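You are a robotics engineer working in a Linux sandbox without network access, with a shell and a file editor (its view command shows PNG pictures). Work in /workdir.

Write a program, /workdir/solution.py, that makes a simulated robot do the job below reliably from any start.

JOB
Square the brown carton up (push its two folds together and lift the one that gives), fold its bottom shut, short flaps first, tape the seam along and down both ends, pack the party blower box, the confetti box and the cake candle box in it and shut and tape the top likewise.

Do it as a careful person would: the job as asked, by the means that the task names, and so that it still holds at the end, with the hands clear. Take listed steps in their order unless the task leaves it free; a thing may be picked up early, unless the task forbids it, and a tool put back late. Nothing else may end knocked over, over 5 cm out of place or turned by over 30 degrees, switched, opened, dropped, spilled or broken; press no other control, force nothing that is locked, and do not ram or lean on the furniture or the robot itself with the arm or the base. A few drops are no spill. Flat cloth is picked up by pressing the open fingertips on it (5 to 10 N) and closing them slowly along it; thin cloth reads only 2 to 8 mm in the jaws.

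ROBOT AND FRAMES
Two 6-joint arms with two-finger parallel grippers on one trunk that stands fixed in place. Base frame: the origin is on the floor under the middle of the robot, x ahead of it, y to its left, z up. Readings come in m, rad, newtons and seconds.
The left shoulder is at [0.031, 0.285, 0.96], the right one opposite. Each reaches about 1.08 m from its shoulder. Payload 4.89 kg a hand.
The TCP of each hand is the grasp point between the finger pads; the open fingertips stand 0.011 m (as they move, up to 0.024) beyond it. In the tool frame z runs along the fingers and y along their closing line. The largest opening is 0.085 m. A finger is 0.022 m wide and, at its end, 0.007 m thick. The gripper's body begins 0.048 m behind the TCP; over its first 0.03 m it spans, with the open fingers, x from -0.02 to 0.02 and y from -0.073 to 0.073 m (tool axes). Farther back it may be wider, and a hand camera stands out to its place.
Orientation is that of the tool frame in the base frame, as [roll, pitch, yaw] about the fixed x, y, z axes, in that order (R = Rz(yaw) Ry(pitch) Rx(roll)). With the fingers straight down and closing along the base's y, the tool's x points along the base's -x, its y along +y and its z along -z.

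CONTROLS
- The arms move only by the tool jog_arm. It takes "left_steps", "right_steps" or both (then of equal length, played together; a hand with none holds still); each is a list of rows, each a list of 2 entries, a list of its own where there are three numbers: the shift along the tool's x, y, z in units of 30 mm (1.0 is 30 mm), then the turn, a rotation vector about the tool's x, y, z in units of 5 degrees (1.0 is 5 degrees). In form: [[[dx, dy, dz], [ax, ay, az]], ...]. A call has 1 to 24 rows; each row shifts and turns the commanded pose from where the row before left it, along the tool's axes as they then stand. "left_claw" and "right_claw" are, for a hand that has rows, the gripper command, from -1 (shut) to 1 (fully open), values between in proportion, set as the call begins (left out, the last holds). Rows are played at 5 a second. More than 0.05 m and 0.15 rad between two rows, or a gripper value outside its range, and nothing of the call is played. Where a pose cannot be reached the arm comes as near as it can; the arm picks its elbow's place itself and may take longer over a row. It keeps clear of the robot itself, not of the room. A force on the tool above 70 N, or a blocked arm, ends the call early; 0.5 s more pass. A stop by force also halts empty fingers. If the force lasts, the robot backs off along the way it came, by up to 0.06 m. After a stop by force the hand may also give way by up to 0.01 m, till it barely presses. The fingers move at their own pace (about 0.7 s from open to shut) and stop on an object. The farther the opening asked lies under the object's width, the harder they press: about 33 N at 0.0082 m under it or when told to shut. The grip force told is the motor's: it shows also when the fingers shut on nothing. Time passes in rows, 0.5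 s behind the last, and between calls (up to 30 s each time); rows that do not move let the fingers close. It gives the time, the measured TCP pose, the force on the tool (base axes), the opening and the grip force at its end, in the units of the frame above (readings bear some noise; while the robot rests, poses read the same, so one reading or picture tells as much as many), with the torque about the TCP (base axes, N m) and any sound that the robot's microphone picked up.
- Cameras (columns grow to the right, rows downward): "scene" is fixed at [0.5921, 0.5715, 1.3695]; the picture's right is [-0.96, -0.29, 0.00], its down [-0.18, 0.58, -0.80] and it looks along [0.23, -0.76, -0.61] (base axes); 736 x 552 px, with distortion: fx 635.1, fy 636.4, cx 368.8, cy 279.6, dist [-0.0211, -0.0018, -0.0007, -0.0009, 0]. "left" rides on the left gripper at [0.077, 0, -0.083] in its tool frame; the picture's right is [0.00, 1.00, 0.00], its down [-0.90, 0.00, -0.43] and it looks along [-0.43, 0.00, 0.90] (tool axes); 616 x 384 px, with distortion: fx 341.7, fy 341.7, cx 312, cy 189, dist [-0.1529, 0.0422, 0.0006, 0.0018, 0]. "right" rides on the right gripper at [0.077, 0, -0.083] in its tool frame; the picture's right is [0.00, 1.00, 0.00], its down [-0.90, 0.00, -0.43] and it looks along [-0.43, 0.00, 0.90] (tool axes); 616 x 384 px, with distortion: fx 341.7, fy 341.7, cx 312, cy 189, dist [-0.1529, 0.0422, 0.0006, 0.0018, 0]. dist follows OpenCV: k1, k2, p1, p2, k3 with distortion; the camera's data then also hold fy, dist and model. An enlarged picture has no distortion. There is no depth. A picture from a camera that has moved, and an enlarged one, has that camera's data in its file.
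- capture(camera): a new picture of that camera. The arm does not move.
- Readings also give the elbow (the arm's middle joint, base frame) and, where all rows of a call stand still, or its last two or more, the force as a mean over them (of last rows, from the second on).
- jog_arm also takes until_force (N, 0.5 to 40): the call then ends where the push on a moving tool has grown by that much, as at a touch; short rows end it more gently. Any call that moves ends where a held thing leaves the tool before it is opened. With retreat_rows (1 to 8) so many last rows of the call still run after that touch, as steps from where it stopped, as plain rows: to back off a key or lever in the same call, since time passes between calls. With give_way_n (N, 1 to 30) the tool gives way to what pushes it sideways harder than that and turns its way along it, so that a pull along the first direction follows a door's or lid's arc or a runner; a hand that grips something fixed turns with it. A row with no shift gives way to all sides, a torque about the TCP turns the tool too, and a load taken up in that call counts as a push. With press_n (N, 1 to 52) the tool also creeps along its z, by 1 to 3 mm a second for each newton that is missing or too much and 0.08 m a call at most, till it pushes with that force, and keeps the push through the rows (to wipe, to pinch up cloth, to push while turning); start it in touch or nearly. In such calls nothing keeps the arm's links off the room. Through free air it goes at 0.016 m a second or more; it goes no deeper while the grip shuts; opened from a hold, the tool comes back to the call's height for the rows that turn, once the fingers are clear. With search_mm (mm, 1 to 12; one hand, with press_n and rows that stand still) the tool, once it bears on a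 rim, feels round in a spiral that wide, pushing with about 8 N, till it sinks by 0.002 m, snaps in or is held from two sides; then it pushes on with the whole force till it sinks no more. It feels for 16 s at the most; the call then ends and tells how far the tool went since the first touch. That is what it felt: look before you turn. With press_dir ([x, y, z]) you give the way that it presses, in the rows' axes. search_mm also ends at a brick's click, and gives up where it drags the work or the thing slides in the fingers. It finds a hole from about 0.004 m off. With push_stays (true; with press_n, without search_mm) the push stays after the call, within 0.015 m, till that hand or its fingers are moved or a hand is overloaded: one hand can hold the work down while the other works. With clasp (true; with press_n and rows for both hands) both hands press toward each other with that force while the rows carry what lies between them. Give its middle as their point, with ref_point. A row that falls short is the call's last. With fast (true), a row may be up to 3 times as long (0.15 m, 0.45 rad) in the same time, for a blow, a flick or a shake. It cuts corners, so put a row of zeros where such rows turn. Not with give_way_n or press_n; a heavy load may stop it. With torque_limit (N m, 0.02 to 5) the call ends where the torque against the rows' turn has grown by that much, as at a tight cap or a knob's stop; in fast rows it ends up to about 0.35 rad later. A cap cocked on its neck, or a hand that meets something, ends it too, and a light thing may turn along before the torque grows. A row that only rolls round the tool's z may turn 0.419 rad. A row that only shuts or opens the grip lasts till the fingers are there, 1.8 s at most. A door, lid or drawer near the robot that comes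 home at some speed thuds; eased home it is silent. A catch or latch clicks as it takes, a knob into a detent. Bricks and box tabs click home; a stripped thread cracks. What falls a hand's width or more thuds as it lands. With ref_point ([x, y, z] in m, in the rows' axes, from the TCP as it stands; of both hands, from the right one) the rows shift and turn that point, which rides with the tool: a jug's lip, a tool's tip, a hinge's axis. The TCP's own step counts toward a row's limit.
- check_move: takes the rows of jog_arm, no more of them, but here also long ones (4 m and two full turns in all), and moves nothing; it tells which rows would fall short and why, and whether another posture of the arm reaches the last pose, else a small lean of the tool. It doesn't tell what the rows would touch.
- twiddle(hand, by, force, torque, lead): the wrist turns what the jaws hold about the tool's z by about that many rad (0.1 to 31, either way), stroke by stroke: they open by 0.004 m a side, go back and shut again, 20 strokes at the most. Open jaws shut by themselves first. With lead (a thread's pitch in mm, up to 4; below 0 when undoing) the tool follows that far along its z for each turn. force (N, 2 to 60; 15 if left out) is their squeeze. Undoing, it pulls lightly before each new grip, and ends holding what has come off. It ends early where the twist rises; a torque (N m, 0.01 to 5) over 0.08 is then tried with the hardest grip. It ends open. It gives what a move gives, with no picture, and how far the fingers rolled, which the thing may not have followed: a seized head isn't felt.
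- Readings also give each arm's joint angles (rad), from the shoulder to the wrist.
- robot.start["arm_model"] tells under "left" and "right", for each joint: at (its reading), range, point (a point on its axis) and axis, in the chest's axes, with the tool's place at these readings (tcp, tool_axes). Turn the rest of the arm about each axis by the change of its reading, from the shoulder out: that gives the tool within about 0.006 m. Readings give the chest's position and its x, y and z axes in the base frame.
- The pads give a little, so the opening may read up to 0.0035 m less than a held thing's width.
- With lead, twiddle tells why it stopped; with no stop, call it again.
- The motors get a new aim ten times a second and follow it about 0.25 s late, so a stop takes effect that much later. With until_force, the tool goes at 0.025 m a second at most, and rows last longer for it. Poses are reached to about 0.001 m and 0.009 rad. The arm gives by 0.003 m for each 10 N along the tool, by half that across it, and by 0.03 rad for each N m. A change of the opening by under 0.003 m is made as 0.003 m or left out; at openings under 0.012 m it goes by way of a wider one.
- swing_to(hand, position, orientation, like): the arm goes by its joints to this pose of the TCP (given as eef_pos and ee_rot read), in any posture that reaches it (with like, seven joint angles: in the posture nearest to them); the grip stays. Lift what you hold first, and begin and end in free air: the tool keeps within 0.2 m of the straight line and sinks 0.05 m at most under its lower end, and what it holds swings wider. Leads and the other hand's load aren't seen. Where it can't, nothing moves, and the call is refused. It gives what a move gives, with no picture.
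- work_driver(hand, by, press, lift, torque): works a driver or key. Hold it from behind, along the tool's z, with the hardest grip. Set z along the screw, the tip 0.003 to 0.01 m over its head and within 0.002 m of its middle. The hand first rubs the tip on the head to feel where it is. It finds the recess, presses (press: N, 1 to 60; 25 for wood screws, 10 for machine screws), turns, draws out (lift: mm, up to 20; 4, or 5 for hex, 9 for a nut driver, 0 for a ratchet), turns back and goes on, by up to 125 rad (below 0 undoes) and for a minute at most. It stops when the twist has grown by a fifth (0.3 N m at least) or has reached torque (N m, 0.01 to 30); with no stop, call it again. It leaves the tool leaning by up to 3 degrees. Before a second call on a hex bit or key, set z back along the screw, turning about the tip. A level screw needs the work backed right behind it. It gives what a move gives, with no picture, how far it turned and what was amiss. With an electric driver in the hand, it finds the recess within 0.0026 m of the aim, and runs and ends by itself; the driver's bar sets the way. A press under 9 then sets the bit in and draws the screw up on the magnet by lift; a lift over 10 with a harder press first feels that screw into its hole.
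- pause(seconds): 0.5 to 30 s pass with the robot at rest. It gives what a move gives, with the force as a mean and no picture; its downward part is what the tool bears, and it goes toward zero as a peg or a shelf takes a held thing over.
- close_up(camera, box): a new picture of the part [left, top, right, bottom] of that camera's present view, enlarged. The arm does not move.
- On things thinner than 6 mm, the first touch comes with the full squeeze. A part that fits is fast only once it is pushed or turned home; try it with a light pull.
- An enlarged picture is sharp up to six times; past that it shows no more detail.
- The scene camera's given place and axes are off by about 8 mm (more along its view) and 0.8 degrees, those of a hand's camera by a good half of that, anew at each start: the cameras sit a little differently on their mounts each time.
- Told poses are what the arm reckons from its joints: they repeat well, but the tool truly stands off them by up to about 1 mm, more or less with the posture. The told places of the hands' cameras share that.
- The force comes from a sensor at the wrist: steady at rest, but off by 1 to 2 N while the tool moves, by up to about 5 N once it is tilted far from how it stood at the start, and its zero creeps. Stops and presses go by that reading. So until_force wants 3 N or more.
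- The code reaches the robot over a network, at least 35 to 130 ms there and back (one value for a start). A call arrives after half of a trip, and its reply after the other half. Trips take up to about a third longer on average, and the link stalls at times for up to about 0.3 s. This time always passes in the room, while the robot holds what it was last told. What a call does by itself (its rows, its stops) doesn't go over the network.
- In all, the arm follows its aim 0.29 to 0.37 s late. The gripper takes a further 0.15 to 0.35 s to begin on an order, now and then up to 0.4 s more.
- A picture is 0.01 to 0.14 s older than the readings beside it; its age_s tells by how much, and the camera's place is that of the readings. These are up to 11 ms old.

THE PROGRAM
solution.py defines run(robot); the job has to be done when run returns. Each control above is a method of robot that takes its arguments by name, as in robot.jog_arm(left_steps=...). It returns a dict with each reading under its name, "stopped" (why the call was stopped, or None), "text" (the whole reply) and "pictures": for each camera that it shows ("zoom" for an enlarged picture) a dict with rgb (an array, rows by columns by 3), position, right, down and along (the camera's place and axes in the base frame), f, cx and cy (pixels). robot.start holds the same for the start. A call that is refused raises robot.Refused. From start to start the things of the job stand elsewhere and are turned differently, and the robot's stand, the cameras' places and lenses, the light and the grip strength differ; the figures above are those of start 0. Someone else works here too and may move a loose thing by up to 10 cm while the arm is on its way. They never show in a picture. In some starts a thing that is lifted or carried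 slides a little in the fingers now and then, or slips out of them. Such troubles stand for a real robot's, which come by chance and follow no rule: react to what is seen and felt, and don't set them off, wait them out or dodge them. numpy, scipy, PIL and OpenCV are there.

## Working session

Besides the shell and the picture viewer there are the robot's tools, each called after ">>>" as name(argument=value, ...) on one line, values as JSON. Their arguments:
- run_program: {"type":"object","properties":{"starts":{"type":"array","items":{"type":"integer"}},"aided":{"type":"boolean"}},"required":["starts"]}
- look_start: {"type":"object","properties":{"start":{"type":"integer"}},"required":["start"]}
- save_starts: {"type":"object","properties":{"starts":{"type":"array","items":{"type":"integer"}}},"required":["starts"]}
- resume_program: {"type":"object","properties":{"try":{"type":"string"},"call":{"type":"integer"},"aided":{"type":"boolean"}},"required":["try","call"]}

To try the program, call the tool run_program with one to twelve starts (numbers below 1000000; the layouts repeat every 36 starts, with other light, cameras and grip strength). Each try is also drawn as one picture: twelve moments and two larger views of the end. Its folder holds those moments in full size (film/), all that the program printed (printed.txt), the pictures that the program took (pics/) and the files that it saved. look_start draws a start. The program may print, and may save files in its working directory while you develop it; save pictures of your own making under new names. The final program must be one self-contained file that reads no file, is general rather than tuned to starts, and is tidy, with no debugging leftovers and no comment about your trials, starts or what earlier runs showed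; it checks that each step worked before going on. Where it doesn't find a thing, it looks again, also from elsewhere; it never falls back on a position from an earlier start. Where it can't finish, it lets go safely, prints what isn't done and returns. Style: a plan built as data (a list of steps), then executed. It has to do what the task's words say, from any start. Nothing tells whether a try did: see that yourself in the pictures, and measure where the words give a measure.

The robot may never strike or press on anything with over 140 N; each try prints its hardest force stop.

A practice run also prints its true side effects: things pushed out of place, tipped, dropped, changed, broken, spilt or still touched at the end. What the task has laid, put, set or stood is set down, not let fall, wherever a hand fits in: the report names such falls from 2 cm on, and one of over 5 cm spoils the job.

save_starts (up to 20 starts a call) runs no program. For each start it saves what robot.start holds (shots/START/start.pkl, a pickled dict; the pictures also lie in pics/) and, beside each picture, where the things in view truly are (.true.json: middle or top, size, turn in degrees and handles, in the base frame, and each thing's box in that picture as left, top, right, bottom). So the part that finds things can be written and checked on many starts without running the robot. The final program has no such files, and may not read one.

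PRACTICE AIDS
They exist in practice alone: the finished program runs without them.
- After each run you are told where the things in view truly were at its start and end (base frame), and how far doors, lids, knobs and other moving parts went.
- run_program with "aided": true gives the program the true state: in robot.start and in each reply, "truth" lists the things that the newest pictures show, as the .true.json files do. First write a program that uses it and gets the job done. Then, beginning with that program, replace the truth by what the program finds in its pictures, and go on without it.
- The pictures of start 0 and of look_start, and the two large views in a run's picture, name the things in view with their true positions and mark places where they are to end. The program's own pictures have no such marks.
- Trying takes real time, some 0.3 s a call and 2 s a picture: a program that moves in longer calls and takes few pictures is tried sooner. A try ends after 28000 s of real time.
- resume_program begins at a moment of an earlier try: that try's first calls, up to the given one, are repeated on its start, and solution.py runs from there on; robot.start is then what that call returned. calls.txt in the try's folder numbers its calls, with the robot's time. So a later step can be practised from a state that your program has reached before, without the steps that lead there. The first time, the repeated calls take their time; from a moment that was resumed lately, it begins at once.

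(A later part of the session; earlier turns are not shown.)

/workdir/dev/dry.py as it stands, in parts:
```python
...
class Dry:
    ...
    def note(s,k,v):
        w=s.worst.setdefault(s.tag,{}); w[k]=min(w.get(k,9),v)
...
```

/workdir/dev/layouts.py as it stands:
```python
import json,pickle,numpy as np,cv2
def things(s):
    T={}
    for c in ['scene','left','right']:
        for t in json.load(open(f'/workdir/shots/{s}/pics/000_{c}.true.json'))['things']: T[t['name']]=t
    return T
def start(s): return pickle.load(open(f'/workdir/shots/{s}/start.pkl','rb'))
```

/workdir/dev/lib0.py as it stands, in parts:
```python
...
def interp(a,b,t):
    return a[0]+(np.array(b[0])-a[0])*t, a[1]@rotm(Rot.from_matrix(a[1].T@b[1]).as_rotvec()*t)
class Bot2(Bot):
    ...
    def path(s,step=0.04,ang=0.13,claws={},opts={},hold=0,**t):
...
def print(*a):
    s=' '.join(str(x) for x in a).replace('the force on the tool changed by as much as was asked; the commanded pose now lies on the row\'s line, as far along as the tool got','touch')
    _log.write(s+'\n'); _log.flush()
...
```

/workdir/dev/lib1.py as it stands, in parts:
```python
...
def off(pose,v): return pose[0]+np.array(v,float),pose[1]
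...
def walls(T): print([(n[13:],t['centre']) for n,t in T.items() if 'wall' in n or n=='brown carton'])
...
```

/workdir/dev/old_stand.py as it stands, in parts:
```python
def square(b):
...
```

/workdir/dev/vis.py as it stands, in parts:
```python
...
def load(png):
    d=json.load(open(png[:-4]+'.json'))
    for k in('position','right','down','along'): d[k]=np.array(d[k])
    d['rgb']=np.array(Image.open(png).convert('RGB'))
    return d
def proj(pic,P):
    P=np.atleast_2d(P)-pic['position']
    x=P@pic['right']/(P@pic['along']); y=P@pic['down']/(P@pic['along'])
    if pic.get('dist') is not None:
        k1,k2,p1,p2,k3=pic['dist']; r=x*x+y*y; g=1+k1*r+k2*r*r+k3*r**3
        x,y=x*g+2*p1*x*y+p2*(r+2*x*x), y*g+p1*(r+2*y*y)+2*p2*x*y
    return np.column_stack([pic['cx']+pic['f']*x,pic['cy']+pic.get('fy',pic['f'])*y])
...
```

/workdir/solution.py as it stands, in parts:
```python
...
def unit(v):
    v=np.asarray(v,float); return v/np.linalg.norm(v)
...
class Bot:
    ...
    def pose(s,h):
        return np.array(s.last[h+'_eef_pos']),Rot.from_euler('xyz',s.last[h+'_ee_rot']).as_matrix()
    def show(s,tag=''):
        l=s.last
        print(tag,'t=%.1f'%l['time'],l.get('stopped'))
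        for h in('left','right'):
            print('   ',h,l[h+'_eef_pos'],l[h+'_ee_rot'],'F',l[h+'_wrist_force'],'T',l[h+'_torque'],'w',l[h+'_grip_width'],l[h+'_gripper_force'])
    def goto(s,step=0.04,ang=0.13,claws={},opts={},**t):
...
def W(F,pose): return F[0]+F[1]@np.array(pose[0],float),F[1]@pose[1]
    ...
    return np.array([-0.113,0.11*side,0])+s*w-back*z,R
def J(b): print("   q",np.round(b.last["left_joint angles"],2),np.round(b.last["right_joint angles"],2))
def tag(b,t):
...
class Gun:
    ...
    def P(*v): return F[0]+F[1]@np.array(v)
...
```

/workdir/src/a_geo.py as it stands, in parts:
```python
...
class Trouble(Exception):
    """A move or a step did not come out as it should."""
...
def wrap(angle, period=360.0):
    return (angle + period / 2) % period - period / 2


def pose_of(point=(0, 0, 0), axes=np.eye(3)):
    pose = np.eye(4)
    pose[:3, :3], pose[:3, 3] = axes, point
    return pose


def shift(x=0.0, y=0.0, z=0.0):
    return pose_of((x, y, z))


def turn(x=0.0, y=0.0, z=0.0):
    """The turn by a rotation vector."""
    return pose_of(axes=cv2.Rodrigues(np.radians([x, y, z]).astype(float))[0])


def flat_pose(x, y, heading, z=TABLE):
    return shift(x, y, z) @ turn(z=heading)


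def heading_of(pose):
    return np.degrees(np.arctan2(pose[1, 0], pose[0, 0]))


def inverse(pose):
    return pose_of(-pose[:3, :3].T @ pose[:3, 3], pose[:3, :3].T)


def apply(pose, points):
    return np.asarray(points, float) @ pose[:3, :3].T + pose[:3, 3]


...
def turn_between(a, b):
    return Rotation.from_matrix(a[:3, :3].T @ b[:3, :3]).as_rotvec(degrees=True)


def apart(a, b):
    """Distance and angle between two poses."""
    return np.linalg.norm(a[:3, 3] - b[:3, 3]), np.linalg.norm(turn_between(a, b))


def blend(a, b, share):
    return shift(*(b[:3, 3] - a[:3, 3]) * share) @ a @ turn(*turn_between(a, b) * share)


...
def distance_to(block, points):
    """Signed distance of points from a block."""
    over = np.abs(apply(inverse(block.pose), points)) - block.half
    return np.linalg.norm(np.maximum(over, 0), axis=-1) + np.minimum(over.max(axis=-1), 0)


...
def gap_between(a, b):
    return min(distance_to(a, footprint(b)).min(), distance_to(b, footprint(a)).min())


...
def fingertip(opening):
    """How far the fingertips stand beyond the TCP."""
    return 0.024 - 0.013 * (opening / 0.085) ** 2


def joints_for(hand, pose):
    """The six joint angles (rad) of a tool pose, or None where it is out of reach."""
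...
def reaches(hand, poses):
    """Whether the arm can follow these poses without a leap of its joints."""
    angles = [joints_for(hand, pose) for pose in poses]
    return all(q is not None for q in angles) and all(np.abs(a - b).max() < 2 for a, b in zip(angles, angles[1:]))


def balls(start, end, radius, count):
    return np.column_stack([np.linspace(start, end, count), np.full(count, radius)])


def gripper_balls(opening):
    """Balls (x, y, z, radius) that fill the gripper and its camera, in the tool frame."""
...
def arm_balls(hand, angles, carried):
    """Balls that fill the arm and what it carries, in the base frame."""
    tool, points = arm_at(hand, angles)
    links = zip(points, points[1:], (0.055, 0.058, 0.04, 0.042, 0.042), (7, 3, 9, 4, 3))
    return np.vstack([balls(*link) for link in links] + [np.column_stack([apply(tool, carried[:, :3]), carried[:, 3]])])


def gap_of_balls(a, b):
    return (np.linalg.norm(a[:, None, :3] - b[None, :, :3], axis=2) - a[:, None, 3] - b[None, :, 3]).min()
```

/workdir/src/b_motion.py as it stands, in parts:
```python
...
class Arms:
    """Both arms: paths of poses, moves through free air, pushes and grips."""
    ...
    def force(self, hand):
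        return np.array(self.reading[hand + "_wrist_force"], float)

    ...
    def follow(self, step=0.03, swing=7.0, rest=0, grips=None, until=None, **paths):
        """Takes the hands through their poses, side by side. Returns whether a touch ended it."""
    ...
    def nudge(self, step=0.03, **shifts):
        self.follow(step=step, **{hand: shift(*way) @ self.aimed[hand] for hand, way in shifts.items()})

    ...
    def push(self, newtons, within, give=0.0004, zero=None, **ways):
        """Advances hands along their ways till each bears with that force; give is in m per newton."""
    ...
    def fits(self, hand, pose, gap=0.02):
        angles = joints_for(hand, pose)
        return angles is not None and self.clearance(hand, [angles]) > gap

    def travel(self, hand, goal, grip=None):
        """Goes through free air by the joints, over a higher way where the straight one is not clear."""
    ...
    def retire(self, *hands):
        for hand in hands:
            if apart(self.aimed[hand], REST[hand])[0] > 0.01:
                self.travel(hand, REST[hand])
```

```bash
cd /workdir; cat dev/lay2.py | head -40; cat > dev/edges.py <<'E'
import sys,json; sys.path.insert(0,'/workdir/dev')
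from vis import *
import numpy as np,cv2
out={};ims=[]
for S in range(36):
    best=[]
    for c in('scene','left','right'):
        p=load(f'/workdir/shots/{S}/pics/000_{c}.png')
        xs=np.arange(0.45,0.8,0.002); ys=np.arange(-0.6,0.4,0.01)
        X,Y=np.meshgrid(xs,ys); P=np.stack([X.ravel(),Y.ravel(),np.full(X.size,0.74)],1)
        q=proj(p,P); H,W=p['rgb'].shape[:2]
        d=P-p['position']; ok=(q[:,0]>0)&(q[:,0]<W-1)&(q[:,1]>0)&(q[:,1]<H-1)&(d@p['along']>0.6*np.linalg.norm(d,axis=1))
        im=cv2.remap(p['rgb'],*[q[:,i].astype(np.float32).reshape(X.shape) for i in(0,1)],cv2.INTER_LINEAR).astype(float)
        m=(im[...,1]>im[...,0]*1.08)&(im[...,1]>im[...,2]*0.98)&(im[...,1]>60); ok=ok.reshape(X.shape)
        e=[xs[i] for r in range(len(ys)) for i in range(8,len(xs)-8) if ok[r,i-8:i+8].all() and m[r,i:i+8].all() and not m[r,:i].any()]
        best.append((len(e),round(float(np.median(e)),3) if e else None))
    print(S,best)
    hands=[b for b in best[1:] if b[0]>5]
    out[S]=(max(hands) if hands else best[0])[1]+0.004
json.dump(out,open('/workdir/dev/edges.json','w'))
E
python3 dev/edges.py
```

```text
from layouts import *
def corners(t,sx=None):
    c=np.array(t['centre'][:2]); a=np.radians(t['yaw']); R=np.array([[np.cos(a),-np.sin(a)],[np.sin(a),np.cos(a)]])
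    s=np.array(t['size'][:2])/2
    return np.array([c+R@(s*k) for k in [(1,1),(1,-1),(-1,-1),(-1,1)]])
if __name__=='__main__':
  for s in range(36):
    T=things(s); o='%2d'%s
    for n,k in(('brown carton','C'),('order board','B'),('red tape gun','G'),('carton leaflet','L')):
        t=T.get(n)
        if t is None: o+=' %s -----------------------'%k; continue
        o+=' %s %.2f %5.2f %4.0f'%(k,*t['centre'][:2],t['yaw'])
        if k=='B': o+=' ymin %.2f'%corners(t)[:,1].min()
        if k=='G': o+=' ymax %.2f'%corners(t)[:,1].max()
    o+=' chest %s'%np.round(start(s)['chest position'],3)
    print(o)
0 [(63, 0.632), (58, 0.622), (64, 0.612)]
1 [(72, 0.58), (33, 0.576), (1, 0.762)]
2 [(89, 0.622), (58, 0.622), (63, 0.622)]
3 [(78, 0.576), (27, 0.58), (54, 0.578)]
4 [(58, 0.576), (10, 0.58), (48, 0.57)]
5 [(54, 0.666), (46, 0.676), (43, 0.676)]
6 [(76, 0.57), (48, 0.572), (62, 0.57)]
7 [(45, 0.596), (51, 0.578), (49, 0.572)]
8 [(71, 0.676), (42, 0.666), (43, 0.666)]
9 [(83, 0.586), (45, 0.58), (52, 0.578)]
10 [(78, 0.57), (50, 0.57), (2, 0.765)]
11 [(44, 0.59), (57, 0.582), (50, 0.582)]
12 [(62, 0.574), (48, 0.582), (55, 0.582)]
13 [(96, 0.578), (41, 0.578), (76, 0.584)]
14 [(74, 0.58), (4, 0.627), (64, 0.572)]
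15 [(59, 0.682), (58, 0.664), (60, 0.67)]
16 [(46, 0.578), (49, 0.578), (61, 0.58)]
17 [(100, 0.568), (60, 0.574), (75, 0.576)]
18 [(88, 0.622), (59, 0.618), (64, 0.612)]
19 [(83, 0.544), (50, 0.578), (58, 0.576)]
20 [(36, 0.574), (55, 0.582), (35, 0.576)]
21 [(50, 0.574), (50, 0.582), (54, 0.568)]
22 [(68, 0.64), (49, 0.628), (58, 0.63)]
23 [(74, 0.628), (57, 0.618), (60, 0.628)]
24 [(56, 0.59), (42, 0.578), (70, 0.578)]
25 [(57, 0.596), (55, 0.574), (52, 0.578)]
26 [(73, 0.582), (4, 0.627), (65, 0.58)]
27 [(63, 0.566), (59, 0.574), (62, 0.574)]
28 [(49, 0.612), (56, 0.576), (62, 0.568)]
29 [(59, 0.694), (47, 0.672), (59, 0.676)]
30 [(92, 0.628), (55, 0.618), (62, 0.632)]
31 [(77, 0.586), (57, 0.574), (65, 0.584)]
32 [(77, 0.574), (52, 0.573), (63, 0.58)]
33 [(94, 0.628), (41, 0.618), (59, 0.63)]
34 [(26, 0.626), (51, 0.618), (58, 0.628)]
35 [(75, 0.588), (51, 0.574), (61, 0.58)]
```

```bash
cd /workdir && python3 - <<'E'
import json
e=json.load(open('dev/edges.json')); e={k:min((0.58,0.625,0.675),key=lambda x:abs(x-v)) for k,v in e.items()}; e['1']=0.58
json.dump(e,open('dev/edges.json','w')); print(e)
E
cd src; cat > c_world.py <<'E'


# ---------------------------------------------------------------- the things

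LONG, SHORT, WALL, FLAP, CARD = 0.223, 0.153, 0.101, 0.076, 0.0035
FRONT, LEFT, BACK, RIGHT = range(4)
BOXES = {"party blower box": (0.12, 0.05, 0.035), "confetti box": (0.08, 0.052, 0.032),
         "cake candle box": (0.09, 0.045, 0.024)}
BOARD = (0.17, 0.28, 0.011)

# The tape gun's frame lies in its roller, with x from the handle to the roller and y toward the roll.
GUN_HEIGHT, ROLLER = 0.029, 0.012
GUN_GRIP = shift(-0.195, 0.033) @ turn(y=-45) @ turn(x=180)
GUN_BALLS = np.vstack([balls((-0.28, 0.033, 0), (-0.16, 0.033, 0), 0.018, 5), balls((-0.06, 0.02, 0), (-0.005, 0.005, 0), 0.03, 3),
                       [(-0.1035, 0.059, 0, 0.058)]])


@dataclass(frozen=True)
class Carton:
    """The carton as a tube of four walls, with the flaps of the end that is being worked on.

    Its frame lies on the table under its middle, with y along the long walls. Standing, the end that
    is worked on is on top; lying, it points along -x and the back wall is the roof.
    """
    x: float
    y: float
    heading: float
    corner: float = 2.0
    flaps: tuple = (0.0, 0.0, 0.0, 0.0)
    lying: bool = True
    sealed: bool = False

    @property
    def frame(self):
        return flat_pose(self.x, self.y, self.heading)

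    @property
    def half_depth(self):
        return SHORT / 2 * sin(self.corner)

    @property
    def skew(self):
        """How far the front wall's middle lies to the left of the carton's."""
        return SHORT / 2 * cos(self.corner)

    @property
    def middle(self):
        return self.half_depth + CARD / 2 if self.lying else WALL / 2 + (CARD if self.sealed else FLAP)

    @property
    def rim(self):
        return self.middle + WALL / 2

    @property
    def body(self):
        """The frame in the middle of the tube, with z out of the end that is worked on."""
        return self.frame @ shift(z=self.middle) @ turn(y=-90 * self.lying)

    @property
    def block(self):
        ahead = WALL / 2 + FLAP * max(0.0, cos(min(np.abs(self.flaps))))
        behind = WALL / 2 + (CARD if self.sealed else FLAP)
        flare = FLAP * max(0.0, sin(-min(self.flaps)))
        half = np.array([self.half_depth + CARD + flare, LONG / 2 + abs(self.skew), (ahead + behind) / 2])
        return Block(self.body @ shift(z=(ahead - behind) / 2), half)

    def at(self, frame, **changes):
        return replace(self, x=frame[0, 3], y=frame[1, 3], heading=heading_of(frame), **changes)


def gun_blocks(gun):
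    return [Block(gun @ shift(-0.075, 0.05), np.array([0.088, 0.0625, GUN_HEIGHT])),
            Block(gun @ shift(-0.225, 0.033), np.array([0.07, 0.014, 0.018]))]


def box_block(name, pose):
    return Block(pose, np.array(BOXES[name]) / 2)


class World:
    """Where the things were last seen."""

    def __init__(self):
        self.edge = 0.5
        self.carton = self.gun = self.board = None
        self.boxes = {}
        self.held = set()

    def left_things(self):
        blocks = [box_block(name, pose) for name, pose in self.boxes.items() if name not in self.held]
        return blocks + ([] if self.board is None else [Block(self.board, np.array(BOARD) / 2)])

    def right_things(self):
        return [] if self.gun is None or "gun" in self.held else gun_blocks(self.gun)

    def obstacles(self):
        """The table, the strip behind the work where other things stand, the robot's stand and the things of the job."""
        blocks = [Block(shift(self.edge + 0.4, 0, TABLE - 0.05), np.array([0.4, 1.0, 0.05])),
                  Block(shift(max(self.edge, 0.57) + 0.62, 0, TABLE + 0.1), np.array([0.2, 0.6, 0.1])),
                  Block(shift(0.02, 0, 0.4), np.array([0.19, 0.56, 0.41]))]
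        if self.carton is not None and "carton" not in self.held:
            blocks.append(self.carton.block)
        return blocks + self.left_things() + self.right_things()
E
cat > e_steps.py <<'E'


# ---------------------------------------------------------------- opening the carton

WORK_HEADING = 50.0
PINCH_DEPTH = 0.012


def sides(poses):
    """Turns a list of {hand: pose} into {hand: list of poses}."""
    return {hand: [pair[hand] for pair in poses] for hand in poses[0]}


def best_place(job, carton, places, room):
    """Of (x, y, heading, cost), the cheapest place that leaves this room beside the other things."""
    def cost(place):
        block = carton.at(flat_pose(*place[:3])).block
        gaps = [min(gap_between(block, thing) for thing in things) for things in (job.world.left_things(), job.world.right_things())]
        return place[3] + sum(200 * max(0.0, want - gap) ** 2 / want for want, gap in zip(room, gaps))
    return flat_pose(*min(places, key=cost)[:3])


def lay_ready(job):
    """Slides the flat carton to where both hands can get at its folds."""
    arms, world = job.arms, job.world
    for _ in range(5):
        carton = world.carton
        x = max(0.78, world.edge + 0.115)
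        places = [(x, y, 0.0, abs(y + 0.25)) for y in np.arange(-0.4, -0.15, 0.01)]
        goal = best_place(job, carton, places, (0.05, 0.04))
        far, angle = apart(carton.frame, goal)
        if far < 0.015 and angle < 4:
            return

        def tips(frame, height):
            return {"left": aim(apply(frame, (-0.07, 0.14, height)), (0.3, -0.3, -1), (-1, 0, 0), fingertip(0) + 0.004),
                    "right": aim(apply(frame, (-0.02, -0.14, height)), (0, 0, -1), (-1, 0, 0), fingertip(0))}
        for hand, pose in tips(carton.frame, 0.07).items():
            arms.travel(hand, pose, grip=0)
        arms.follow(**tips(carton.frame, 0.02))
        arms.push(11, 0.03, left=-UP, right=-UP)
        sunk = {hand: arms.aimed[hand][2, 3] - pose[2, 3] for hand, pose in tips(carton.frame, 0).items()}
        way = [tips(blend(carton.frame, goal, share), 0) for share in np.linspace(0, 1, 7)[1:]]
        arms.follow(step=0.012, rest=1, **{hand: [shift(z=sunk[hand]) @ pose for pose in poses] for hand, poses in sides(way).items()})
        arms.nudge(left=0.07 * UP, right=0.07 * UP)
        job.see_carton(carton.at(goal))
    raise Trouble("the flat carton does not come to lie ready")


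def square_up(job):
    """Pushes the two folds together and lifts the one that gives till the walls stand square."""
    arms, carton = job.arms, job.world.carton
    frame, opening = carton.frame, 0.05
    across = frame[:3, 1]
    fold = LONG / 2 + carton.skew + 0.011

    def finger(way, y, z, lean=0.0):
        return frame @ aim((0, y, z + 0.003 + 0.011 * sin(lean)), (0, -way * sin(lean), -cos(lean)), (0, way, 0), fingertip(opening))
    for hand, way in zip(HANDS, (1, -1)):
        arms.travel(hand, finger(way, way * (fold + 0.012), 0.1), grip=opening)
    arms.follow(step=0.02, rest=1, left=finger(1, fold + 0.012, 0), right=finger(-1, -fold - 0.012, 0))
    arms.push(7, 0.03, left=-across, right=across)
    left, right = (apply(inverse(frame), arms.pose(hand)[:3, 3])[1] for hand in HANDS)

    def folds(corner, squeeze):
        closed = SHORT * (1 - cos(corner))
        advance = min(closed, 0.08)
        return {"left": finger(1, left - advance - squeeze, 0, np.clip((corner - 35) / 2, 0, 20)),
                "right": finger(-1, right + closed - advance + squeeze, SHORT * (sin(corner) - sin(carton.corner)))}
    arms.follow(step=0.008, **folds(carton.corner, 0.0145))
    rise = [(4, 0.0145), (7, 0.01), (11, 0.0065), (18, 0.0035), (30, 0.001)] + [(corner, 0) for corner in range(40, 91, 10)]
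    arms.follow(step=0.008, swing=3.5, **sides([folds(*stage) for stage in rise if stage[0] > carton.corner]))
    back = [folds(corner, 0)["right"] for corner in range(80, 39, -10)]
    arms.follow(step=0.015, right=back + [shift(*-0.025 * across) @ back[-1], shift(*-0.035 * across + 0.08 * UP) @ back[-1]])
    arms.nudge(left=0.02 * across + 0.01 * UP)
    arms.nudge(left=0.05 * across + 0.16 * UP)
    floor = left - 0.011 - 0.08 - LONG / 2
    job.see_carton(carton.at(frame @ shift(y=floor - SHORT / 2 * cos(42)), corner=42.0))
    if job.world.carton.corner < 25:
        raise Trouble("the carton has not opened")


def pinch_pose(carton, lean=0.0, back=0.0):
    """The hand on the middle of the back wall's flap, leaning outward."""
    point = (carton.half_depth, -carton.skew, WALL / 2 + FLAP - PINCH_DEPTH + back)
    return carton.body @ aim(point, (-sin(lean), 0, -cos(lean)), (0, -1, 0))


def pinch(job, pose, free):
    """Takes the flap with the right hand, coming from a free pose."""
    arms = job.arms
    arms.travel("right", free, grip=0.055)
    arms.follow(step=0.02, right=pose)
    arms.grip(right=0)
    job.world.held.add("carton")
    if not 0.0015 < arms.opening("right") < 0.008:
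        raise Trouble("the flap is not in the fingers")


def let_go_of_flap(job):
    job.arms.grip(right=0.05)
    job.arms.nudge(right=0.07 * UP)
    job.world.held.discard("carton")


def work_place(job):
    """Where the standing carton is in reach of both hands and clear of the other things."""
    standing = replace(job.world.carton, corner=90.0, lying=False, flaps=(0.0,) * 4)
    places = [(job.world.edge + 0.12, y, WORK_HEADING, abs(y + 0.2)) for y in np.arange(-0.36, -0.17, 0.01)]
    return best_place(job, standing, places, (0.035, 0.03))


def stand_up(job):
    """Takes the lying carton by its roof's flap and stands it at the work place with that flap on top."""
    arms, lying = job.arms, job.world.carton
    start = shift(z=0.004) @ pinch_pose(lying, 25)
    pinch(job, start, shift(*-0.06 * lying.frame[:3, 0]) @ start)
    goal = lying.at(work_place(job), lying=False)
    hanging = pinch_pose(replace(goal, heading=lying.heading))
    tip = turn_between(start, hanging)
    way = [shift(*(hanging[:3, 3] + 0.035 * UP - start[:3, 3]) * (k * k, k * k, sin(90 * k)) + 0.02 * sin(180 * k) * UP) @ start @ turn(*tip * k)
           for k in np.linspace(0, 1, 13)[1:]]
    arms.follow(swing=4.5, right=way + [shift(z=0.035) @ pinch_pose(goal)])
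    arms.follow(right=shift(z=0.01) @ pinch_pose(goal))
    arms.follow(step=0.003, until=4, right=shift(z=-0.003) @ pinch_pose(goal))
    let_go_of_flap(job)
    job.see_carton(goal)


def fork_pose(carton, back=0.0):
    """The left hand's open fingers astride the corner between the front wall and the left wall."""
    half = carton.corner / 2
    inward = np.array([sin(half), -cos(half), 0])
    depth = (0.015 * cos(half) - CARD / 2) / sin(half) - back
    point = np.array([-carton.half_depth, LONG / 2 + carton.skew, 0.02]) + depth * inward
    return carton.body @ aim(point, inward * sin(58) - UP * cos(58), -inward, fingertip(0.03) - 0.007)


def true_up(job):
    """Shears the standing carton past square so that it springs back to square."""
    arms, farthest = job.arms, 130.0
    for _ in range(4):
        carton = job.world.carton
        if carton.corner > 85:
            return
        pinch(job, pinch_pose(carton), pinch_pose(carton, back=0.07))
        arms.travel("left", fork_pose(carton, 0.07), grip=0.03)
        arms.follow(step=0.015, left=fork_pose(carton))

        def stages(start, end):
            return sides([{"left": fork_pose(replace(carton, corner=corner)), "right": pinch_pose(replace(carton, corner=corner), back=0.002)}
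                          for corner in np.linspace(start, end, 12)])
        arms.follow(step=0.012, rest=2, **stages(carton.corner, farthest))
        arms.follow(step=0.015, **stages(farthest, 90))
        arms.follow(left=fork_pose(replace(carton, corner=90.0), 0.08))
        let_go_of_flap(job)
        job.see_carton(replace(carton, corner=90.0))
        farthest = min(150.0, farthest + 1.3 * (90 - job.world.carton.corner))
    raise Trouble("the carton does not stay square")


# ---------------------------------------------------------------- folding the flaps

def flap_pose(carton, wall, fold, radius, lean, sway=0.0, face=1):
    """The shut fingertips on the outer (face 1) or inner (face -1) side of a flap that is folded so far."""
    out = np.array([(-1, 0, 0), (0, 1, 0), (1, 0, 0), (0, -1, 0)][wall], float)
    hinge = out * SHORT / 2 + UP * carton.rim if wall in (FRONT, BACK) else out * LONG / 2 + UP * (carton.rim - 0.004)
    normal = face * (out * cos(fold) + UP * sin(fold))
    along = -UP - out * sin(lean) / cos(lean) - np.cross(UP, out) * sin(sway) / cos(sway)
    bulk = 0.002 + np.abs(normal @ aim((0, 0, 0), along, out)[:3, :2]) @ (0.01, 0.006)
    return carton.frame @ aim(hinge + radius * (UP * cos(fold) - out * sin(fold)) + bulk * normal, along, out, fingertip(0))


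def sweep_flaps(job, pair, folds):
    """Brings both hands down to the first fold, takes them through the others and lifts them off."""
    arms = job.arms
    for hand, pose in pair(folds[0]).items():
        arms.travel(hand, shift(z=0.06) @ pose, grip=0)
    arms.follow(step=0.02, **pair(folds[0]))
    for start, end in zip(folds, folds[1:]):
        arms.follow(step=0.015, rest=1, **sides([pair(fold) for fold in np.linspace(start, end, 2 + int(abs(end - start) / 7))]))
    arms.nudge(left=0.06 * UP, right=0.06 * UP)


def fold_short_flaps(job):
    """Folds both short flaps well into the carton, so that they spring back to level."""
    for deepest in (165, 172, 172):
        carton = job.world.carton

        def pair(fold):
            return {hand: flap_pose(carton, wall, fold, 0.058, np.clip(165 - fold, 5, 25)) for hand, wall in zip(HANDS, (LEFT, RIGHT))}
        sweep_flaps(job, pair, (min(carton.flaps[LEFT], carton.flaps[RIGHT], 60) - 22, deepest, 70))
        job.see_carton(replace(carton, flaps=(carton.flaps[FRONT], 92.0, carton.flaps[BACK], 92.0)))
        if min(job.world.carton.flaps[LEFT], job.world.carton.flaps[RIGHT]) > 83:
            return
    raise Trouble("the short flaps do not stay down")


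def fold_long_flaps(job):
    """Folds both long flaps down on the short ones; they spring half way back."""
    carton = job.world.carton

    def pair(fold):
        return {"left": flap_pose(carton, BACK, fold, 0.05, 25, 30), "right": flap_pose(carton, FRONT, fold, 0.05, 25)}
    sweep_flaps(job, pair, (min(carton.flaps[FRONT], carton.flaps[BACK]) - 24, 95, 30))
    job.see_carton(replace(carton, flaps=(45.0, carton.flaps[LEFT], 45.0, carton.flaps[RIGHT])))
    if min(job.world.carton.flaps[FRONT], job.world.carton.flaps[BACK]) < 28:
        raise Trouble("the long flaps are not folded")


# ---------------------------------------------------------------- taping

TAPE_DOWN = 0.058


def take_gun(job):
    arms, world = job.arms, job.world
    job.see_gun()

    def way(twist):
        grip = world.gun @ shift(*GUN_GRIP[:3, 3]) @ turn(z=twist) @ pose_of(axes=GUN_GRIP[:3, :3])
        return [shift(z=height) @ grip for height in (0.16, 0.08, 0.0)]
    poses = next((way(twist) for twist in sorted(range(-14, 15), key=abs) if reaches("right", way(twist))), None)
    if poses is None:
        raise Trouble("the tape gun is out of reach")
    arms.travel("right", poses[0], grip=0.06)
    arms.follow(step=0.02, right=poses[1:])
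    arms.grip(right=0)
    job.gun_grip = poses[-1]
    world.held.add("gun")
    arms.load["right"] = np.column_stack([apply(inverse(GUN_GRIP), GUN_BALLS[:, :3]), GUN_BALLS[:, 3]])
    if not 0.019 < arms.opening("right") < 0.028:
        raise Trouble("the tape gun's handle is not in the fingers")
    arms.follow(step=0.02, right=poses[0])


def put_gun_back(job):
    arms = job.arms
    arms.travel("right", shift(z=0.16) @ job.gun_grip)
    arms.follow(step=0.025, right=shift(z=0.012) @ job.gun_grip)
    arms.follow(step=0.003, until=5, right=shift(z=-0.003) @ job.gun_grip)
    arms.grip(right=0.06)
    arms.load["right"] = np.zeros((0, 4))
    arms.nudge(right=0.12 * UP)
    job.world.held.discard("gun")


def tape_seam(job):
    """Holds the long flaps shut with the left hand and tapes up one end, along the seam and down the other end."""
    arms, carton = job.arms, job.world.carton
    frame, top, end = carton.frame, carton.rim + CARD / 2, LONG / 2 + CARD / 2
    along = frame[:3, 1]

    def astride(height, opening):
        return frame @ aim((0, 0.07, top + 0.007 + height), (0, -sin(40), -cos(40)), (0, 1, 0), fingertip(opening))

    def beside(height):
        return frame @ aim((0.06, -0.03, top + 0.006 + height), (-0.55, -0.7, -1), (1, 0, 0), fingertip(0))

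    def gun(y, z, lean):
        axes = np.column_stack([(0, 0, -1), (0, -1, 0), (-1, 0, 0)])
        return frame @ pose_of((0, y, top + z), axes) @ turn(z=lean) @ GUN_GRIP

    def roller():
        """Where the roller is aimed, along the seam and over the top."""
        return apply(inverse(frame), (arms.aimed["right"] @ inverse(GUN_GRIP))[:3, 3])[1:] - (0, top)

    arms.travel("left", astride(0.11, 0.075), grip=0.075)
    free = {"left": arms.force("left")}
    arms.follow(step=0.012, left=astride(0.03, 0.075))
    arms.follow(step=0.005, grips={"left": 0.05}, left=astride(0.002, 0.05))
    arms.push(22, 0.03, zero=free, left=-UP)
    job.see_carton(replace(carton, flaps=(90.0,) * 4), keep_left=True)
    frame = job.world.carton.frame
    take_gun(job)

    arms.travel("right", gun(-end - 0.07, 0.07, 0))
    arms.follow(step=0.02, right=[gun(-end - 0.045, -0.02, 0), gun(-end - ROLLER - 0.012, -TAPE_DOWN + 0.006, 0)], rest=1)
    arms.push(8, 0.045, give=0.002, right=along)
    arms.follow(step=0.006, right=gun(roller()[0], -0.009, 0))
    arms.follow(step=0.008, right=[gun(-end - ROLLER - 0.004, -0.009, 0), gun(-end - ROLLER, 0.018, 0), gun(-end + 0.007, 0.018, 0)], rest=1)
    arms.push(12, 0.03, right=-UP)
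    pressed = roller()[1]
    arms.follow(step=0.008, right=gun(0.02, pressed, 0))

    arms.follow(left=[shift(*0.03 * along + 0.04 * UP) @ arms.aimed["left"], shift(*0.05 * frame[:3, 0]) @ beside(0.06)], grips={"left": 0})
    arms.follow(step=0.015, left=beside(0.006), rest=1)
    arms.push(22, 0.03, left=-UP)

    arms.follow(step=0.008, right=gun(end - 0.007, pressed, 0))
    arms.follow(step=0.008, right=[gun(end - 0.007, 0.018, 0), gun(end + ROLLER + 0.006, 0.018, 65), gun(end + ROLLER + 0.008, -0.011, 65)], rest=1)
    arms.push(8, 0.04, give=0.0007, right=-along)
    wall = roller()[0]
    arms.follow(step=0.006, right=gun(wall, -TAPE_DOWN, 65))
    job.note("wall")
    arms.follow(swing=4, right=gun(wall, -TAPE_DOWN, 30), rest=1)
    job.note("cut")
    arms.follow(step=0.015, right=[gun(end + 0.035, -TAPE_DOWN, 55), gun(end + 0.06, 0.06, 45)])
    job.note("off")
    arms.nudge(left=0.08 * UP + 0.04 * frame[:3, 0])
    job.world.carton = replace(job.world.carton, flaps=(90.0,) * 4)
    arms.retire("left")
    put_gun_back(job)
    job.see_carton(job.world.carton)
E
cat > f_main.py <<'E'


# ---------------------------------------------------------------- the plan

Step = namedtuple("Step", "name act")

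PLAN = [
    Step("find the things", lambda job: job.survey()),
    Step("lay the flat carton ready", lay_ready),
    Step("square the carton up", square_up),
    Step("stand it up, bottom on top", stand_up),
    Step("make it stay square", true_up),
    Step("fold the bottom's short flaps", fold_short_flaps),
    Step("fold the bottom's long flaps", fold_long_flaps),
    Step("tape the bottom", tape_seam),
]


def run(robot):
    job = Job(robot)
    for number, step in enumerate(PLAN):
        try:
            job.note(step.name)
            step.act(job)
        except Trouble as trouble:
            print(f"Could not {step.name}: {trouble}. Not done: " + "; ".join(rest.name for rest in PLAN[number:]))
            return
E
```

```text
{'0': 0.625, '1': 0.58, '2': 0.625, '3': 0.58, '4': 0.58, '5': 0.675, '6': 0.58, '7': 0.58, '8': 0.675, '9': 0.58, '10': 0.58, '11': 0.58, '12': 0.58, '13': 0.58, '14': 0.58, '15': 0.675, '16': 0.58, '17': 0.58, '18': 0.625, '19': 0.58, '20': 0.58, '21': 0.58, '22': 0.625, '23': 0.625, '24': 0.58, '25': 0.58, '26': 0.58, '27': 0.58, '28': 0.58, '29': 0.675, '30': 0.625, '31': 0.58, '32': 0.58, '33': 0.625, '34': 0.625, '35': 0.58}
```

```bash
cd /workdir/src; cat > d_job.py <<'E'


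# ---------------------------------------------------------------- looking

CAMERA = pose_of((0.077, 0, -0.083), np.column_stack([(0, 1, 0), unit((-0.903, 0, -0.43)), unit((-0.43, 0, 0.903))]))
SURVEY = [("left", (0.80, 0.17), 180, 72), ("left", (0.80, 0.05), 115, 58), ("left", (0.80, 0.10), -125, 62),
          ("right", (0.78, -0.48), 180, 72), ("right", (0.80, -0.10), -150, 66), ("right", (0.78, -0.28), -105, 56),
          ("right", (0.78, -0.33), 125, 62)]


def view_pose(target, azimuth, elevation, distance):
    """The tool pose whose camera sees the target from there, clear of the fingers."""
    out = np.array([cos(azimuth), sin(azimuth), 0])
    along = -out * cos(elevation - 8) - UP * sin(elevation - 8)
    right = np.cross(out, UP)
    eye = np.asarray(target) + distance * (out * cos(elevation) + UP * sin(elevation))
    return pose_of(eye, np.column_stack([right, np.cross(along, right), along])) @ inverse(CAMERA)


class Job:
    """What the steps share: the arms, the cameras and what is known of the things."""

    def __init__(self, robot):
        self.robot, self.world = robot, World()
        self.arms = Arms(robot, self.world.obstacles)
        self.gun_grip = None

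    def picture(self, camera):
        return self.robot.capture(camera=camera)["pictures"][camera]

    def look(self, hand, target, azimuth, elevation, distance):
        """Takes a picture of the target from there, or from as near there as the arm gets."""
        offsets = sorted(product((0, 15, -15, 30, -30, 50, -50), (0, 10, -10, 20), (0, 0.06)), key=lambda o: abs(o[0]) + 1.5 * abs(o[1]) + 300 * o[2])
        for round_, up, away in offsets:
            pose = view_pose(target, azimuth + round_, min(88, elevation + up), distance + away)
            if self.arms.fits(hand, pose, 0.03):
                self.arms.travel(hand, pose, grip=0.085)
                return self.picture(hand)
        raise Trouble("there is no place to look from")

    def survey_pictures(self):
        pictures = []
        for hand, (x, y), azimuth, elevation in SURVEY:
            self.arms.retire(*(other for other in HANDS if other != hand))
            pictures.append(self.look(hand, (x, y, TABLE), azimuth, elevation, 0.48))
        return pictures

    def carton_pictures(self, guess, keep_left):
        self.world.carton = guess
        if not keep_left:
            self.arms.retire("left")
        views = ((-175, 60), (-110, 55)) if guess.lying else ((guess.heading - 125, 52), (guess.heading + 170, 62))
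        return [self.look("right", guess.block.pose[:3, 3], azimuth, elevation, 0.44) for azimuth, elevation in views]

    def gun_pictures(self):
        gun = self.world.gun
        return [self.look("right", apply(gun, (-0.13, 0.04, 0)), 180, 72, 0.38)]
E
cat > ../dev/aid.py <<'E'


# ================================================================ dev only: truth-based perception and logging
import builtins, pickle
np.set_printoptions(precision=4, suppress=True, linewidth=200)
_log = open('log.txt', 'w')
def print(*a):
    _log.write(' '.join(str(x) for x in a) + '\n'); _log.flush()

def true_carton(T, guess):
    """Carton state from the truth's walls and hinges."""
    end = 'top' if guess.sealed else 'bottom'
    names = ('back', 'left', 'front', 'right') if guess.sealed else ('front', 'left', 'back', 'right')
    corner = guess.corner
    for w in ('left', 'right', 'back'):
        t = T.get('brown carton %s wall' % w)
        if t:
            corner = 180 - t['now'] if (w == 'back') != guess.sealed else t['now']; break
    flaps = tuple(T.get('brown carton %s %s flap' % (n, end), {}).get('now', g) for n, g in zip(names, guess.flaps))
    c = replace(guess, corner=corner, flaps=flaps)
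    mids = [(-c.half_depth, c.skew), (0, LONG / 2), (c.half_depth, -c.skew), (0, -LONG / 2)]
    A, B = [], []
    for k, n in enumerate(names):
        t = T.get('brown carton' if n == 'front' else 'brown carton %s wall' % n)
        if t: A.append((*mids[k], 0)); B.append(t['centre'])
        for e in ('top', 'bottom'):
            t = T.get('brown carton %s %s flap' % (n, e))
            if t: A.append((*mids[k], (0.051 - 0.004 * (k % 2)) * (1 if e == end else -1))); B.append(t['pivot'])
    if len(A) < 3: print('  !! carton not in truth'); return guess
    r = least_squares(lambda p: (apply(replace(c, x=p[0], y=p[1], heading=p[2]).body, A) - B).ravel(), [c.x, c.y, c.heading])
    e = r.fun.reshape(-1, 3)
    if np.abs(e).max() > 0.005: print('  !! truth residual max', np.abs(e).max(0), 'mean', e.mean(0), 'tilt', T.get('brown carton', {}).get('tilt'))
    return replace(c, x=r.x[0], y=r.x[1], heading=r.x[2])

def show(c): return '(%.4f %.4f) h%.1f c%.0f f%s' % (c.x, c.y, c.heading, c.corner, ' '.join('%.0f' % f for f in c.flaps))
def true_gun(t): return flat_pose(*t['centre'][:2], t['yaw'], TABLE + GUN_HEIGHT) @ shift(0.1415, -0.05)
def true_pose(t): return flat_pose(*t['centre'][:2], t['yaw'], t['centre'][2])

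class Job(Job):
    def __init__(s, robot):
        super().__init__(robot); s.T = {}; s.n = 0; s.step = ''
    def picture(s, camera):
        r = s.robot.capture(camera=camera)
        s.T.update({t['name']: t for t in r.get('truth', [])})
        pic = r['pictures'][camera]; pic['camera'] = camera
        return pic
    def keep(s, kind, pics, **more):
        s.n += 1
        pics = [dict(p, rgb=cv2.imencode('.png', p['rgb'])[1]) for p in pics]
        plain = {k: (vars(v) if isinstance(v, Carton) else v) for k, v in more.items()}
        pickle.dump(dict(kind=kind, step=s.step, pics=pics, truth=dict(s.T), arms={k: v for k, v in s.arms.reading.items() if k.startswith(HANDS)}, **plain), open('look%02d.pkl' % s.n, 'wb'))
    def note(s, text):
        if ' ' in text: s.step = text
        r = s.arms.reading
        print('#' if ' ' in text else '   ', text, 't=%.0f' % r['time'], *([] if ' ' in text else ['FL', s.arms.force('left'), 'FR', s.arms.force('right'), r['left_grip_width'], r['right_grip_width']]))
    def survey(s):
        s.T = {}; pics = s.survey_pictures(); w = s.world; T = s.T
        c = T['brown carton']; f = flat_pose(*c['centre'][:2], c['yaw'] + 90) @ shift(y=-SHORT / 2)
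        w.carton = true_carton(T, Carton(f[0, 3], f[1, 3], heading_of(f)))
        w.gun = true_gun(T['red tape gun']); w.board = true_pose(T['order board'])
        w.boxes = {n: true_pose(T[n]) for n in BOXES}
        key = min(LAYOUTS, key=lambda k: np.abs(np.array(LAYOUTS[k]['blower']) - T['party blower box']['centre'][:2]).sum() + abs(wrap(LAYOUTS[k]['yaw'] - T['party blower box']['yaw'])) / 100)
        w.edge = LAYOUTS[key]['edge']; print('  layout', key, show(w.carton))
        s.keep('survey', pics, state=w.carton)
    def see_carton(s, guess, keep_left=False):
        s.T = {}; pics = s.carton_pictures(guess, keep_left)
        s.world.carton = true_carton(s.T, guess)
        print('  carton', show(s.world.carton), ' off guess %.1f %.1f mm %.1f deg' % (*(1000 * apply(inverse(guess.frame), s.world.carton.frame[:3, 3])[:2]), s.world.carton.heading - guess.heading))
        s.keep('carton', pics, guess=guess, state=s.world.carton)
    def see_gun(s):
        s.T = {}; pics = s.gun_pictures()
        s.world.gun = true_gun(s.T['red tape gun']); s.keep('gun', pics)
E
cat > ../dev/build.py <<'E'
"""build.py [aid] [extra.py ...]: joins src/ into solution.py"""
import sys,glob,json
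sys.path.insert(0,'/workdir/dev')
def source(aid=False,extra=()):
    parts=sorted(glob.glob('/workdir/src/[a-z]_*.py')); text=''.join(open(p).read() for p in parts)
    if aid:
        from layouts import things
        E=json.load(open('/workdir/dev/edges.json'))
        L={s:dict(edge=E[str(s)],blower=things(s)['party blower box']['centre'][:2],yaw=things(s)['party blower box']['yaw']) for s in range(36)}
        text+='\nLAYOUTS=%r\n'%L+open('/workdir/dev/aid.py').read()
    for e in extra: text+='\n'+open(e).read()
    return text
if __name__=='__main__':
    a=sys.argv[1:]; t=source('aid' in a,[x for x in a if x!='aid']); compile(t,'solution.py','exec'); open('/workdir/solution.py','w').write(t); print(t.count('\n'),'lines')
E
cat > ../dev/dry2.py <<'E'
"""dry2.py [starts]: runs the plan on a kinematic stand-in and reports clearances per step"""
import sys,json,pickle,os,time
sys.path.insert(0,'/workdir/dev')
from build import source
from layouts import things,start
exec(compile(source(),'solution','exec'))
A=open('/workdir/dev/aid.py').read(); exec(A[A.index('def show'):A.index('class Job')])
EDGE=json.load(open('/workdir/dev/edges.json'))
MORE=json.load(open('/workdir/dev/more.json')) if os.path.exists('/workdir/dev/more.json') else {}
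class Fake:
    class Refused(Exception): pass
    def __init__(s,S):
        st=start(S); s.cmd={h:pose_of(st[h+'_eef_pos'],Rotation.from_euler('xyz',st[h+'_ee_rot']).as_matrix()) for h in HANDS}
        s.q={h:joints_for(h,s.cmd[h]) for h in HANDS}; s.w=dict(left=.085,right=.085); s.t=0; s.calls=0; s.pics=0; s.worst={}; s.tag=''; s.start=s.read()
    def read(s):
        d=dict(time=s.t,stopped=None,text='')
        for h in HANDS:
            q=s.q[h]; d.update({h+'_eef_pos':s.cmd[h][:3,3],h+'_ee_rot':Rotation.from_matrix(s.cmd[h][:3,:3]).as_euler('xyz'),h+'_wrist_force':[0,0,0],h+'_grip_width':s.w[h],h+'_joint angles':[q[0],q[1],0,*q[2:]]})
        return d
    def note(s,k,v):
        w=s.worst.setdefault(s.tag,{}); w[k]=min(w.get(k,9),v)
    def check(s,moved):
        X={}; W=s.job.world
        for h in HANDS:
            if h in moved:
                q=joints_for(h,s.cmd[h]); H=h[0]
                if q is None: s.note(H+'ik',-1); s.worst[s.tag][H+'ik@']=-s.calls; continue
                s.note(H+'jump',0.6-np.abs(q-s.q[h]).max()); s.q[h]=q; s.note(H+'elb',q[2])
        for h in HANDS:
            C=np.vstack([gripper_balls(s.w[h]),s.job.arms.load[h]]); X[h]=B=arm_balls(h,s.q[h],C); H=h[0]
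            if h not in moved: continue
            n=len(B)-len(s.job.arms.load[h]); fingers=np.zeros(len(B),bool); fingers[n-9:n-6]=fingers[n-3:]=True
            O=W.obstacles(); D=lambda b,m=slice(None):(distance_to(b,B[m,:3])-B[m,3]).min()
            s.note(H+'tab',D(O[0],~fingers)); s.note(H+'far',D(O[1])); s.note(H+'stand',D(O[2],slice(7,None)))
            s.note(H+'own',gap_of_balls(B[:17],B[26:]))
            for b in W.left_things(): s.note(H+'things',D(b,~fingers if s.job.picking else slice(None)))
            for b in W.right_things(): s.note(H+'gun',D(b,~fingers if 'tape' in s.tag else slice(None)))
        s.note('arms',gap_of_balls(X['left'],X['right']))
    def jog_arm(s,**k):
        rows={h:k[h+'_steps'] for h in HANDS if k.get(h+'_steps')}; s.calls+=1
        for h in rows:
            if k.get(h+'_claw') is not None: s.w[h]=0.0425*(k[h+'_claw']+1)
            if k.get(h+'_claw')==-1 and not np.abs(rows[h]).max()>1e-6: s.w[h]=0.023 if 'tape' in s.tag else 0.0035
        N=len(next(iter(rows.values())))
        for i in range(N):
            for h in rows:
                d,r=rows[h][i]; assert np.linalg.norm(d)*.03<=.05 and np.radians(np.linalg.norm(r)*5)<=.15
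                s.cmd[h]=s.cmd[h]@shift(*np.array(d)*.03)@turn(*np.array(r)*5)
            s.t+=.2
            if i%2==0 or i==N-1: s.check(rows)
        s.t+=.7
        return s.read()
    def capture(s,camera): s.pics+=1; return dict(pictures={camera:{}})
    LIM=dict(ik=0,jump=-0.5,elb=0.35,tab=0.008,stand=0.03,own=0.01,arms=0.025)
    def report(s):
        return ['%s: %s'%(t,', '.join(b)) for t,w in s.worst.items() for b in [['%s %.3f'%(k,v) for k,v in w.items() if v<s.LIM.get(k if k=='arms' else k[1:],0.006)]] if b]
def dry_push(s,newtons,within,give=0.0004,zero=None,**ways):
    s.follow(**{h:shift(*w*within*0.5)@s.aimed[h] for h,w in ways.items()})
Arms.push=dry_push
def layout(S):
    T=things(S); T.update(MORE.get(str(S),{})); return T
class Job(Job):
    picking=False
    def __init__(s,robot): super().__init__(robot); robot.job=s
    def note(s,text):
        if ' ' in text: s.robot.tag=text
    def survey(s):
        s.survey_pictures(); w=s.world; T=layout(s.robot.S); b=T['party blower box']
        c=T.get('brown carton',dict(centre=[.85,-.2],yaw=-90)); f=flat_pose(*c['centre'][:2],c['yaw']+90)@shift(y=-SHORT/2)
        w.carton=Carton(f[0,3],f[1,3],heading_of(f)); w.edge=EDGE[str(s.robot.S)]
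        w.gun=true_gun(T.get('red tape gun',dict(centre=[w.edge+.21,f[1,3]-.33],yaw=0)))
        w.board=true_pose(T.get('order board',dict(centre=[*b['centre'][:2],.745],yaw=b['yaw']+2))); w.boxes={n:true_pose(T[n]) for n in BOXES}
    def see_carton(s,guess,keep_left=False): s.carton_pictures(guess,keep_left)
    def see_gun(s): s.gun_pictures()
    def see_box(s,hand,name): s.box_pictures(hand,name)
def one(S):
    r=Fake(S); r.S=S; t=time.time(); out=[]
    globals()['print']=lambda *a:out.append(' '.join(map(str,a))[:110])
    run(r); c=r.job.world.carton
    return '%2d t=%.0f calls %d pics %d cpu %.0f C(%.2f %.2f) '%(S,r.t,r.calls,r.pics,time.time()-t,c.x,c.y)+' | '.join(r.report()+out)
if __name__=='__main__':
    from multiprocessing import Pool
    import builtins
    with Pool(2) as P:
        for l in P.imap(one,[int(a) for a in sys.argv[1:]] or range(36)): builtins.print(l,flush=True)
E
cd /workdir; export OMP_NUM_THREADS=1 OPENBLAS_NUM_THREADS=1; time python3 dev/dry2.py 9 29 35 12
```

```text
 9 t=345 calls 118 pics 24 cpu 2 C(0.70 -0.21) fold the bottom's short flaps: relb 0.288 | tape the bottom: arms 0.003
29 t=171 calls 60 pics 15 cpu 1 C(0.80 -0.20) Could not fold the bottom's short flaps: the right hand cannot reach where it has to go. Not done: fold the bo
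35 t=346 calls 118 pics 24 cpu 2 C(0.70 -0.24) square the carton up: lelb 0.232, lik -1.000, lik@ -27.000 | fold the bottom's short flaps: relb 0.295 | tape the bottom: arms 0.003
12 t=328 calls 115 pics 24 cpu 1 C(0.70 -0.20) fold the bottom's short flaps: relb 0.282 | tape the bottom: arms 0.003
real	0m3.697s
user	0m6.119s
sys	0m0.214s
```

```bash
cd /workdir; python3 - <<'E'
import re
p='src/e_steps.py'; s=open(p).read()
s=s.replace("""            return {hand: flap_pose(carton, wall, fold, 0.058, np.clip(165 - fold, 5, 25)) for hand, wall in zip(HANDS, (LEFT, RIGHT))}
""","""            return {"left": flap_pose(carton, LEFT, fold, 0.058, np.clip(165 - fold, 5, 25)),
                    "right": flap_pose(carton, RIGHT, fold, 0.058, np.interp(fold, (20, 80, 130, 160), (3, 14, 14, 5)))}
""")
open(p,'w').write(s)
E
export OMP_NUM_THREADS=1 OPENBLAS_NUM_THREADS=1; python3 dev/dry2.py; python3 dev/build.py aid
```

```text
 0 t=348 calls 118 pics 24 cpu 2 C(0.74 -0.21) tape the bottom: arms 0.003
 1 t=344 calls 118 pics 24 cpu 2 C(0.70 -0.20) tape the bottom: arms 0.003
 2 t=347 calls 119 pics 24 cpu 2 C(0.74 -0.20) tape the bottom: arms 0.003
 3 t=345 calls 117 pics 24 cpu 2 C(0.70 -0.20) tape the bottom: arms 0.003
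 4 t=337 calls 117 pics 24 cpu 2 C(0.70 -0.20) tape the bottom: arms 0.003
 5 t=165 calls 58 pics 15 cpu 1 C(0.80 -0.20) Could not fold the bottom's short flaps: the right hand cannot reach where it has to go. Not done: fold the bo
 6 t=344 calls 117 pics 24 cpu 2 C(0.70 -0.20) tape the bottom: arms 0.003
 7 t=347 calls 119 pics 24 cpu 2 C(0.70 -0.25) square the carton up: lelb 0.226, lik -1.000, lik@ -27.000 | tape the bottom: arms 0.003
 8 t=169 calls 60 pics 15 cpu 1 C(0.80 -0.20) Could not fold the bottom's short flaps: the right hand cannot reach where it has to go. Not done: fold the bo
 9 t=346 calls 118 pics 24 cpu 2 C(0.70 -0.21) tape the bottom: arms 0.003
10 t=345 calls 118 pics 24 cpu 2 C(0.70 -0.20) tape the bottom: arms 0.003
11 t=350 calls 118 pics 24 cpu 2 C(0.70 -0.20) tape the bottom: arms 0.003
12 t=329 calls 115 pics 24 cpu 1 C(0.70 -0.20) tape the bottom: arms 0.003
13 t=341 calls 118 pics 24 cpu 2 C(0.70 -0.20) square the carton up: rgun -0.012 | tape the bottom: arms 0.003
14 t=342 calls 117 pics 24 cpu 2 C(0.70 -0.20) tape the bottom: arms 0.003
15 t=169 calls 59 pics 15 cpu 1 C(0.80 -0.20) Could not fold the bottom's short flaps: the right hand cannot reach where it has to go. Not done: fold the bo
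16 t=344 calls 118 pics 24 cpu 2 C(0.70 -0.20) tape the bottom: arms 0.003
17 t=344 calls 118 pics 24 cpu 2 C(0.70 -0.20) square the carton up: rgun -0.005 | tape the bottom: arms 0.003
18 t=348 calls 119 pics 24 cpu 2 C(0.74 -0.20) tape the bottom: arms 0.003
19 t=342 calls 118 pics 24 cpu 2 C(0.70 -0.20) tape the bottom: arms 0.003
20 t=343 calls 117 pics 24 cpu 2 C(0.70 -0.20) tape the bottom: arms 0.003
21 t=345 calls 117 pics 24 cpu 2 C(0.70 -0.20) tape the bottom: arms 0.003
22 t=349 calls 118 pics 24 cpu 2 C(0.74 -0.20) tape the bottom: arms 0.003
23 t=349 calls 119 pics 24 cpu 2 C(0.74 -0.20) tape the bottom: arms 0.003
24 t=346 calls 118 pics 24 cpu 2 C(0.70 -0.20) tape the bottom: arms 0.003
25 t=347 calls 117 pics 24 cpu 2 C(0.70 -0.22) tape the bottom: arms 0.003
26 t=343 calls 118 pics 24 cpu 2 C(0.70 -0.20) tape the bottom: arms 0.003
27 t=346 calls 118 pics 24 cpu 2 C(0.70 -0.20) tape the bottom: arms 0.003
28 t=343 calls 117 pics 24 cpu 2 C(0.70 -0.20) tape the bottom: arms 0.003
29 t=171 calls 60 pics 15 cpu 1 C(0.80 -0.20) Could not fold the bottom's short flaps: the right hand cannot reach where it has to go. Not done: fold the bo
30 t=346 calls 119 pics 24 cpu 2 C(0.74 -0.20) tape the bottom: arms 0.003
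31 t=348 calls 118 pics 24 cpu 2 C(0.70 -0.23) tape the bottom: arms 0.003
32 t=347 calls 117 pics 24 cpu 2 C(0.70 -0.23) tape the bottom: arms 0.003
33 t=348 calls 119 pics 24 cpu 2 C(0.74 -0.20) tape the bottom: arms 0.003
34 t=328 calls 115 pics 24 cpu 1 C(0.74 -0.20) square the carton up: lthings -0.005, rgun -0.004 | tape the bottom: arms 0.003
35 t=346 calls 118 pics 24 cpu 2 C(0.70 -0.24) square the carton up: lelb 0.232, lik -1.000, lik@ -27.000 | tape the bottom: arms 0.003
895 lines
```

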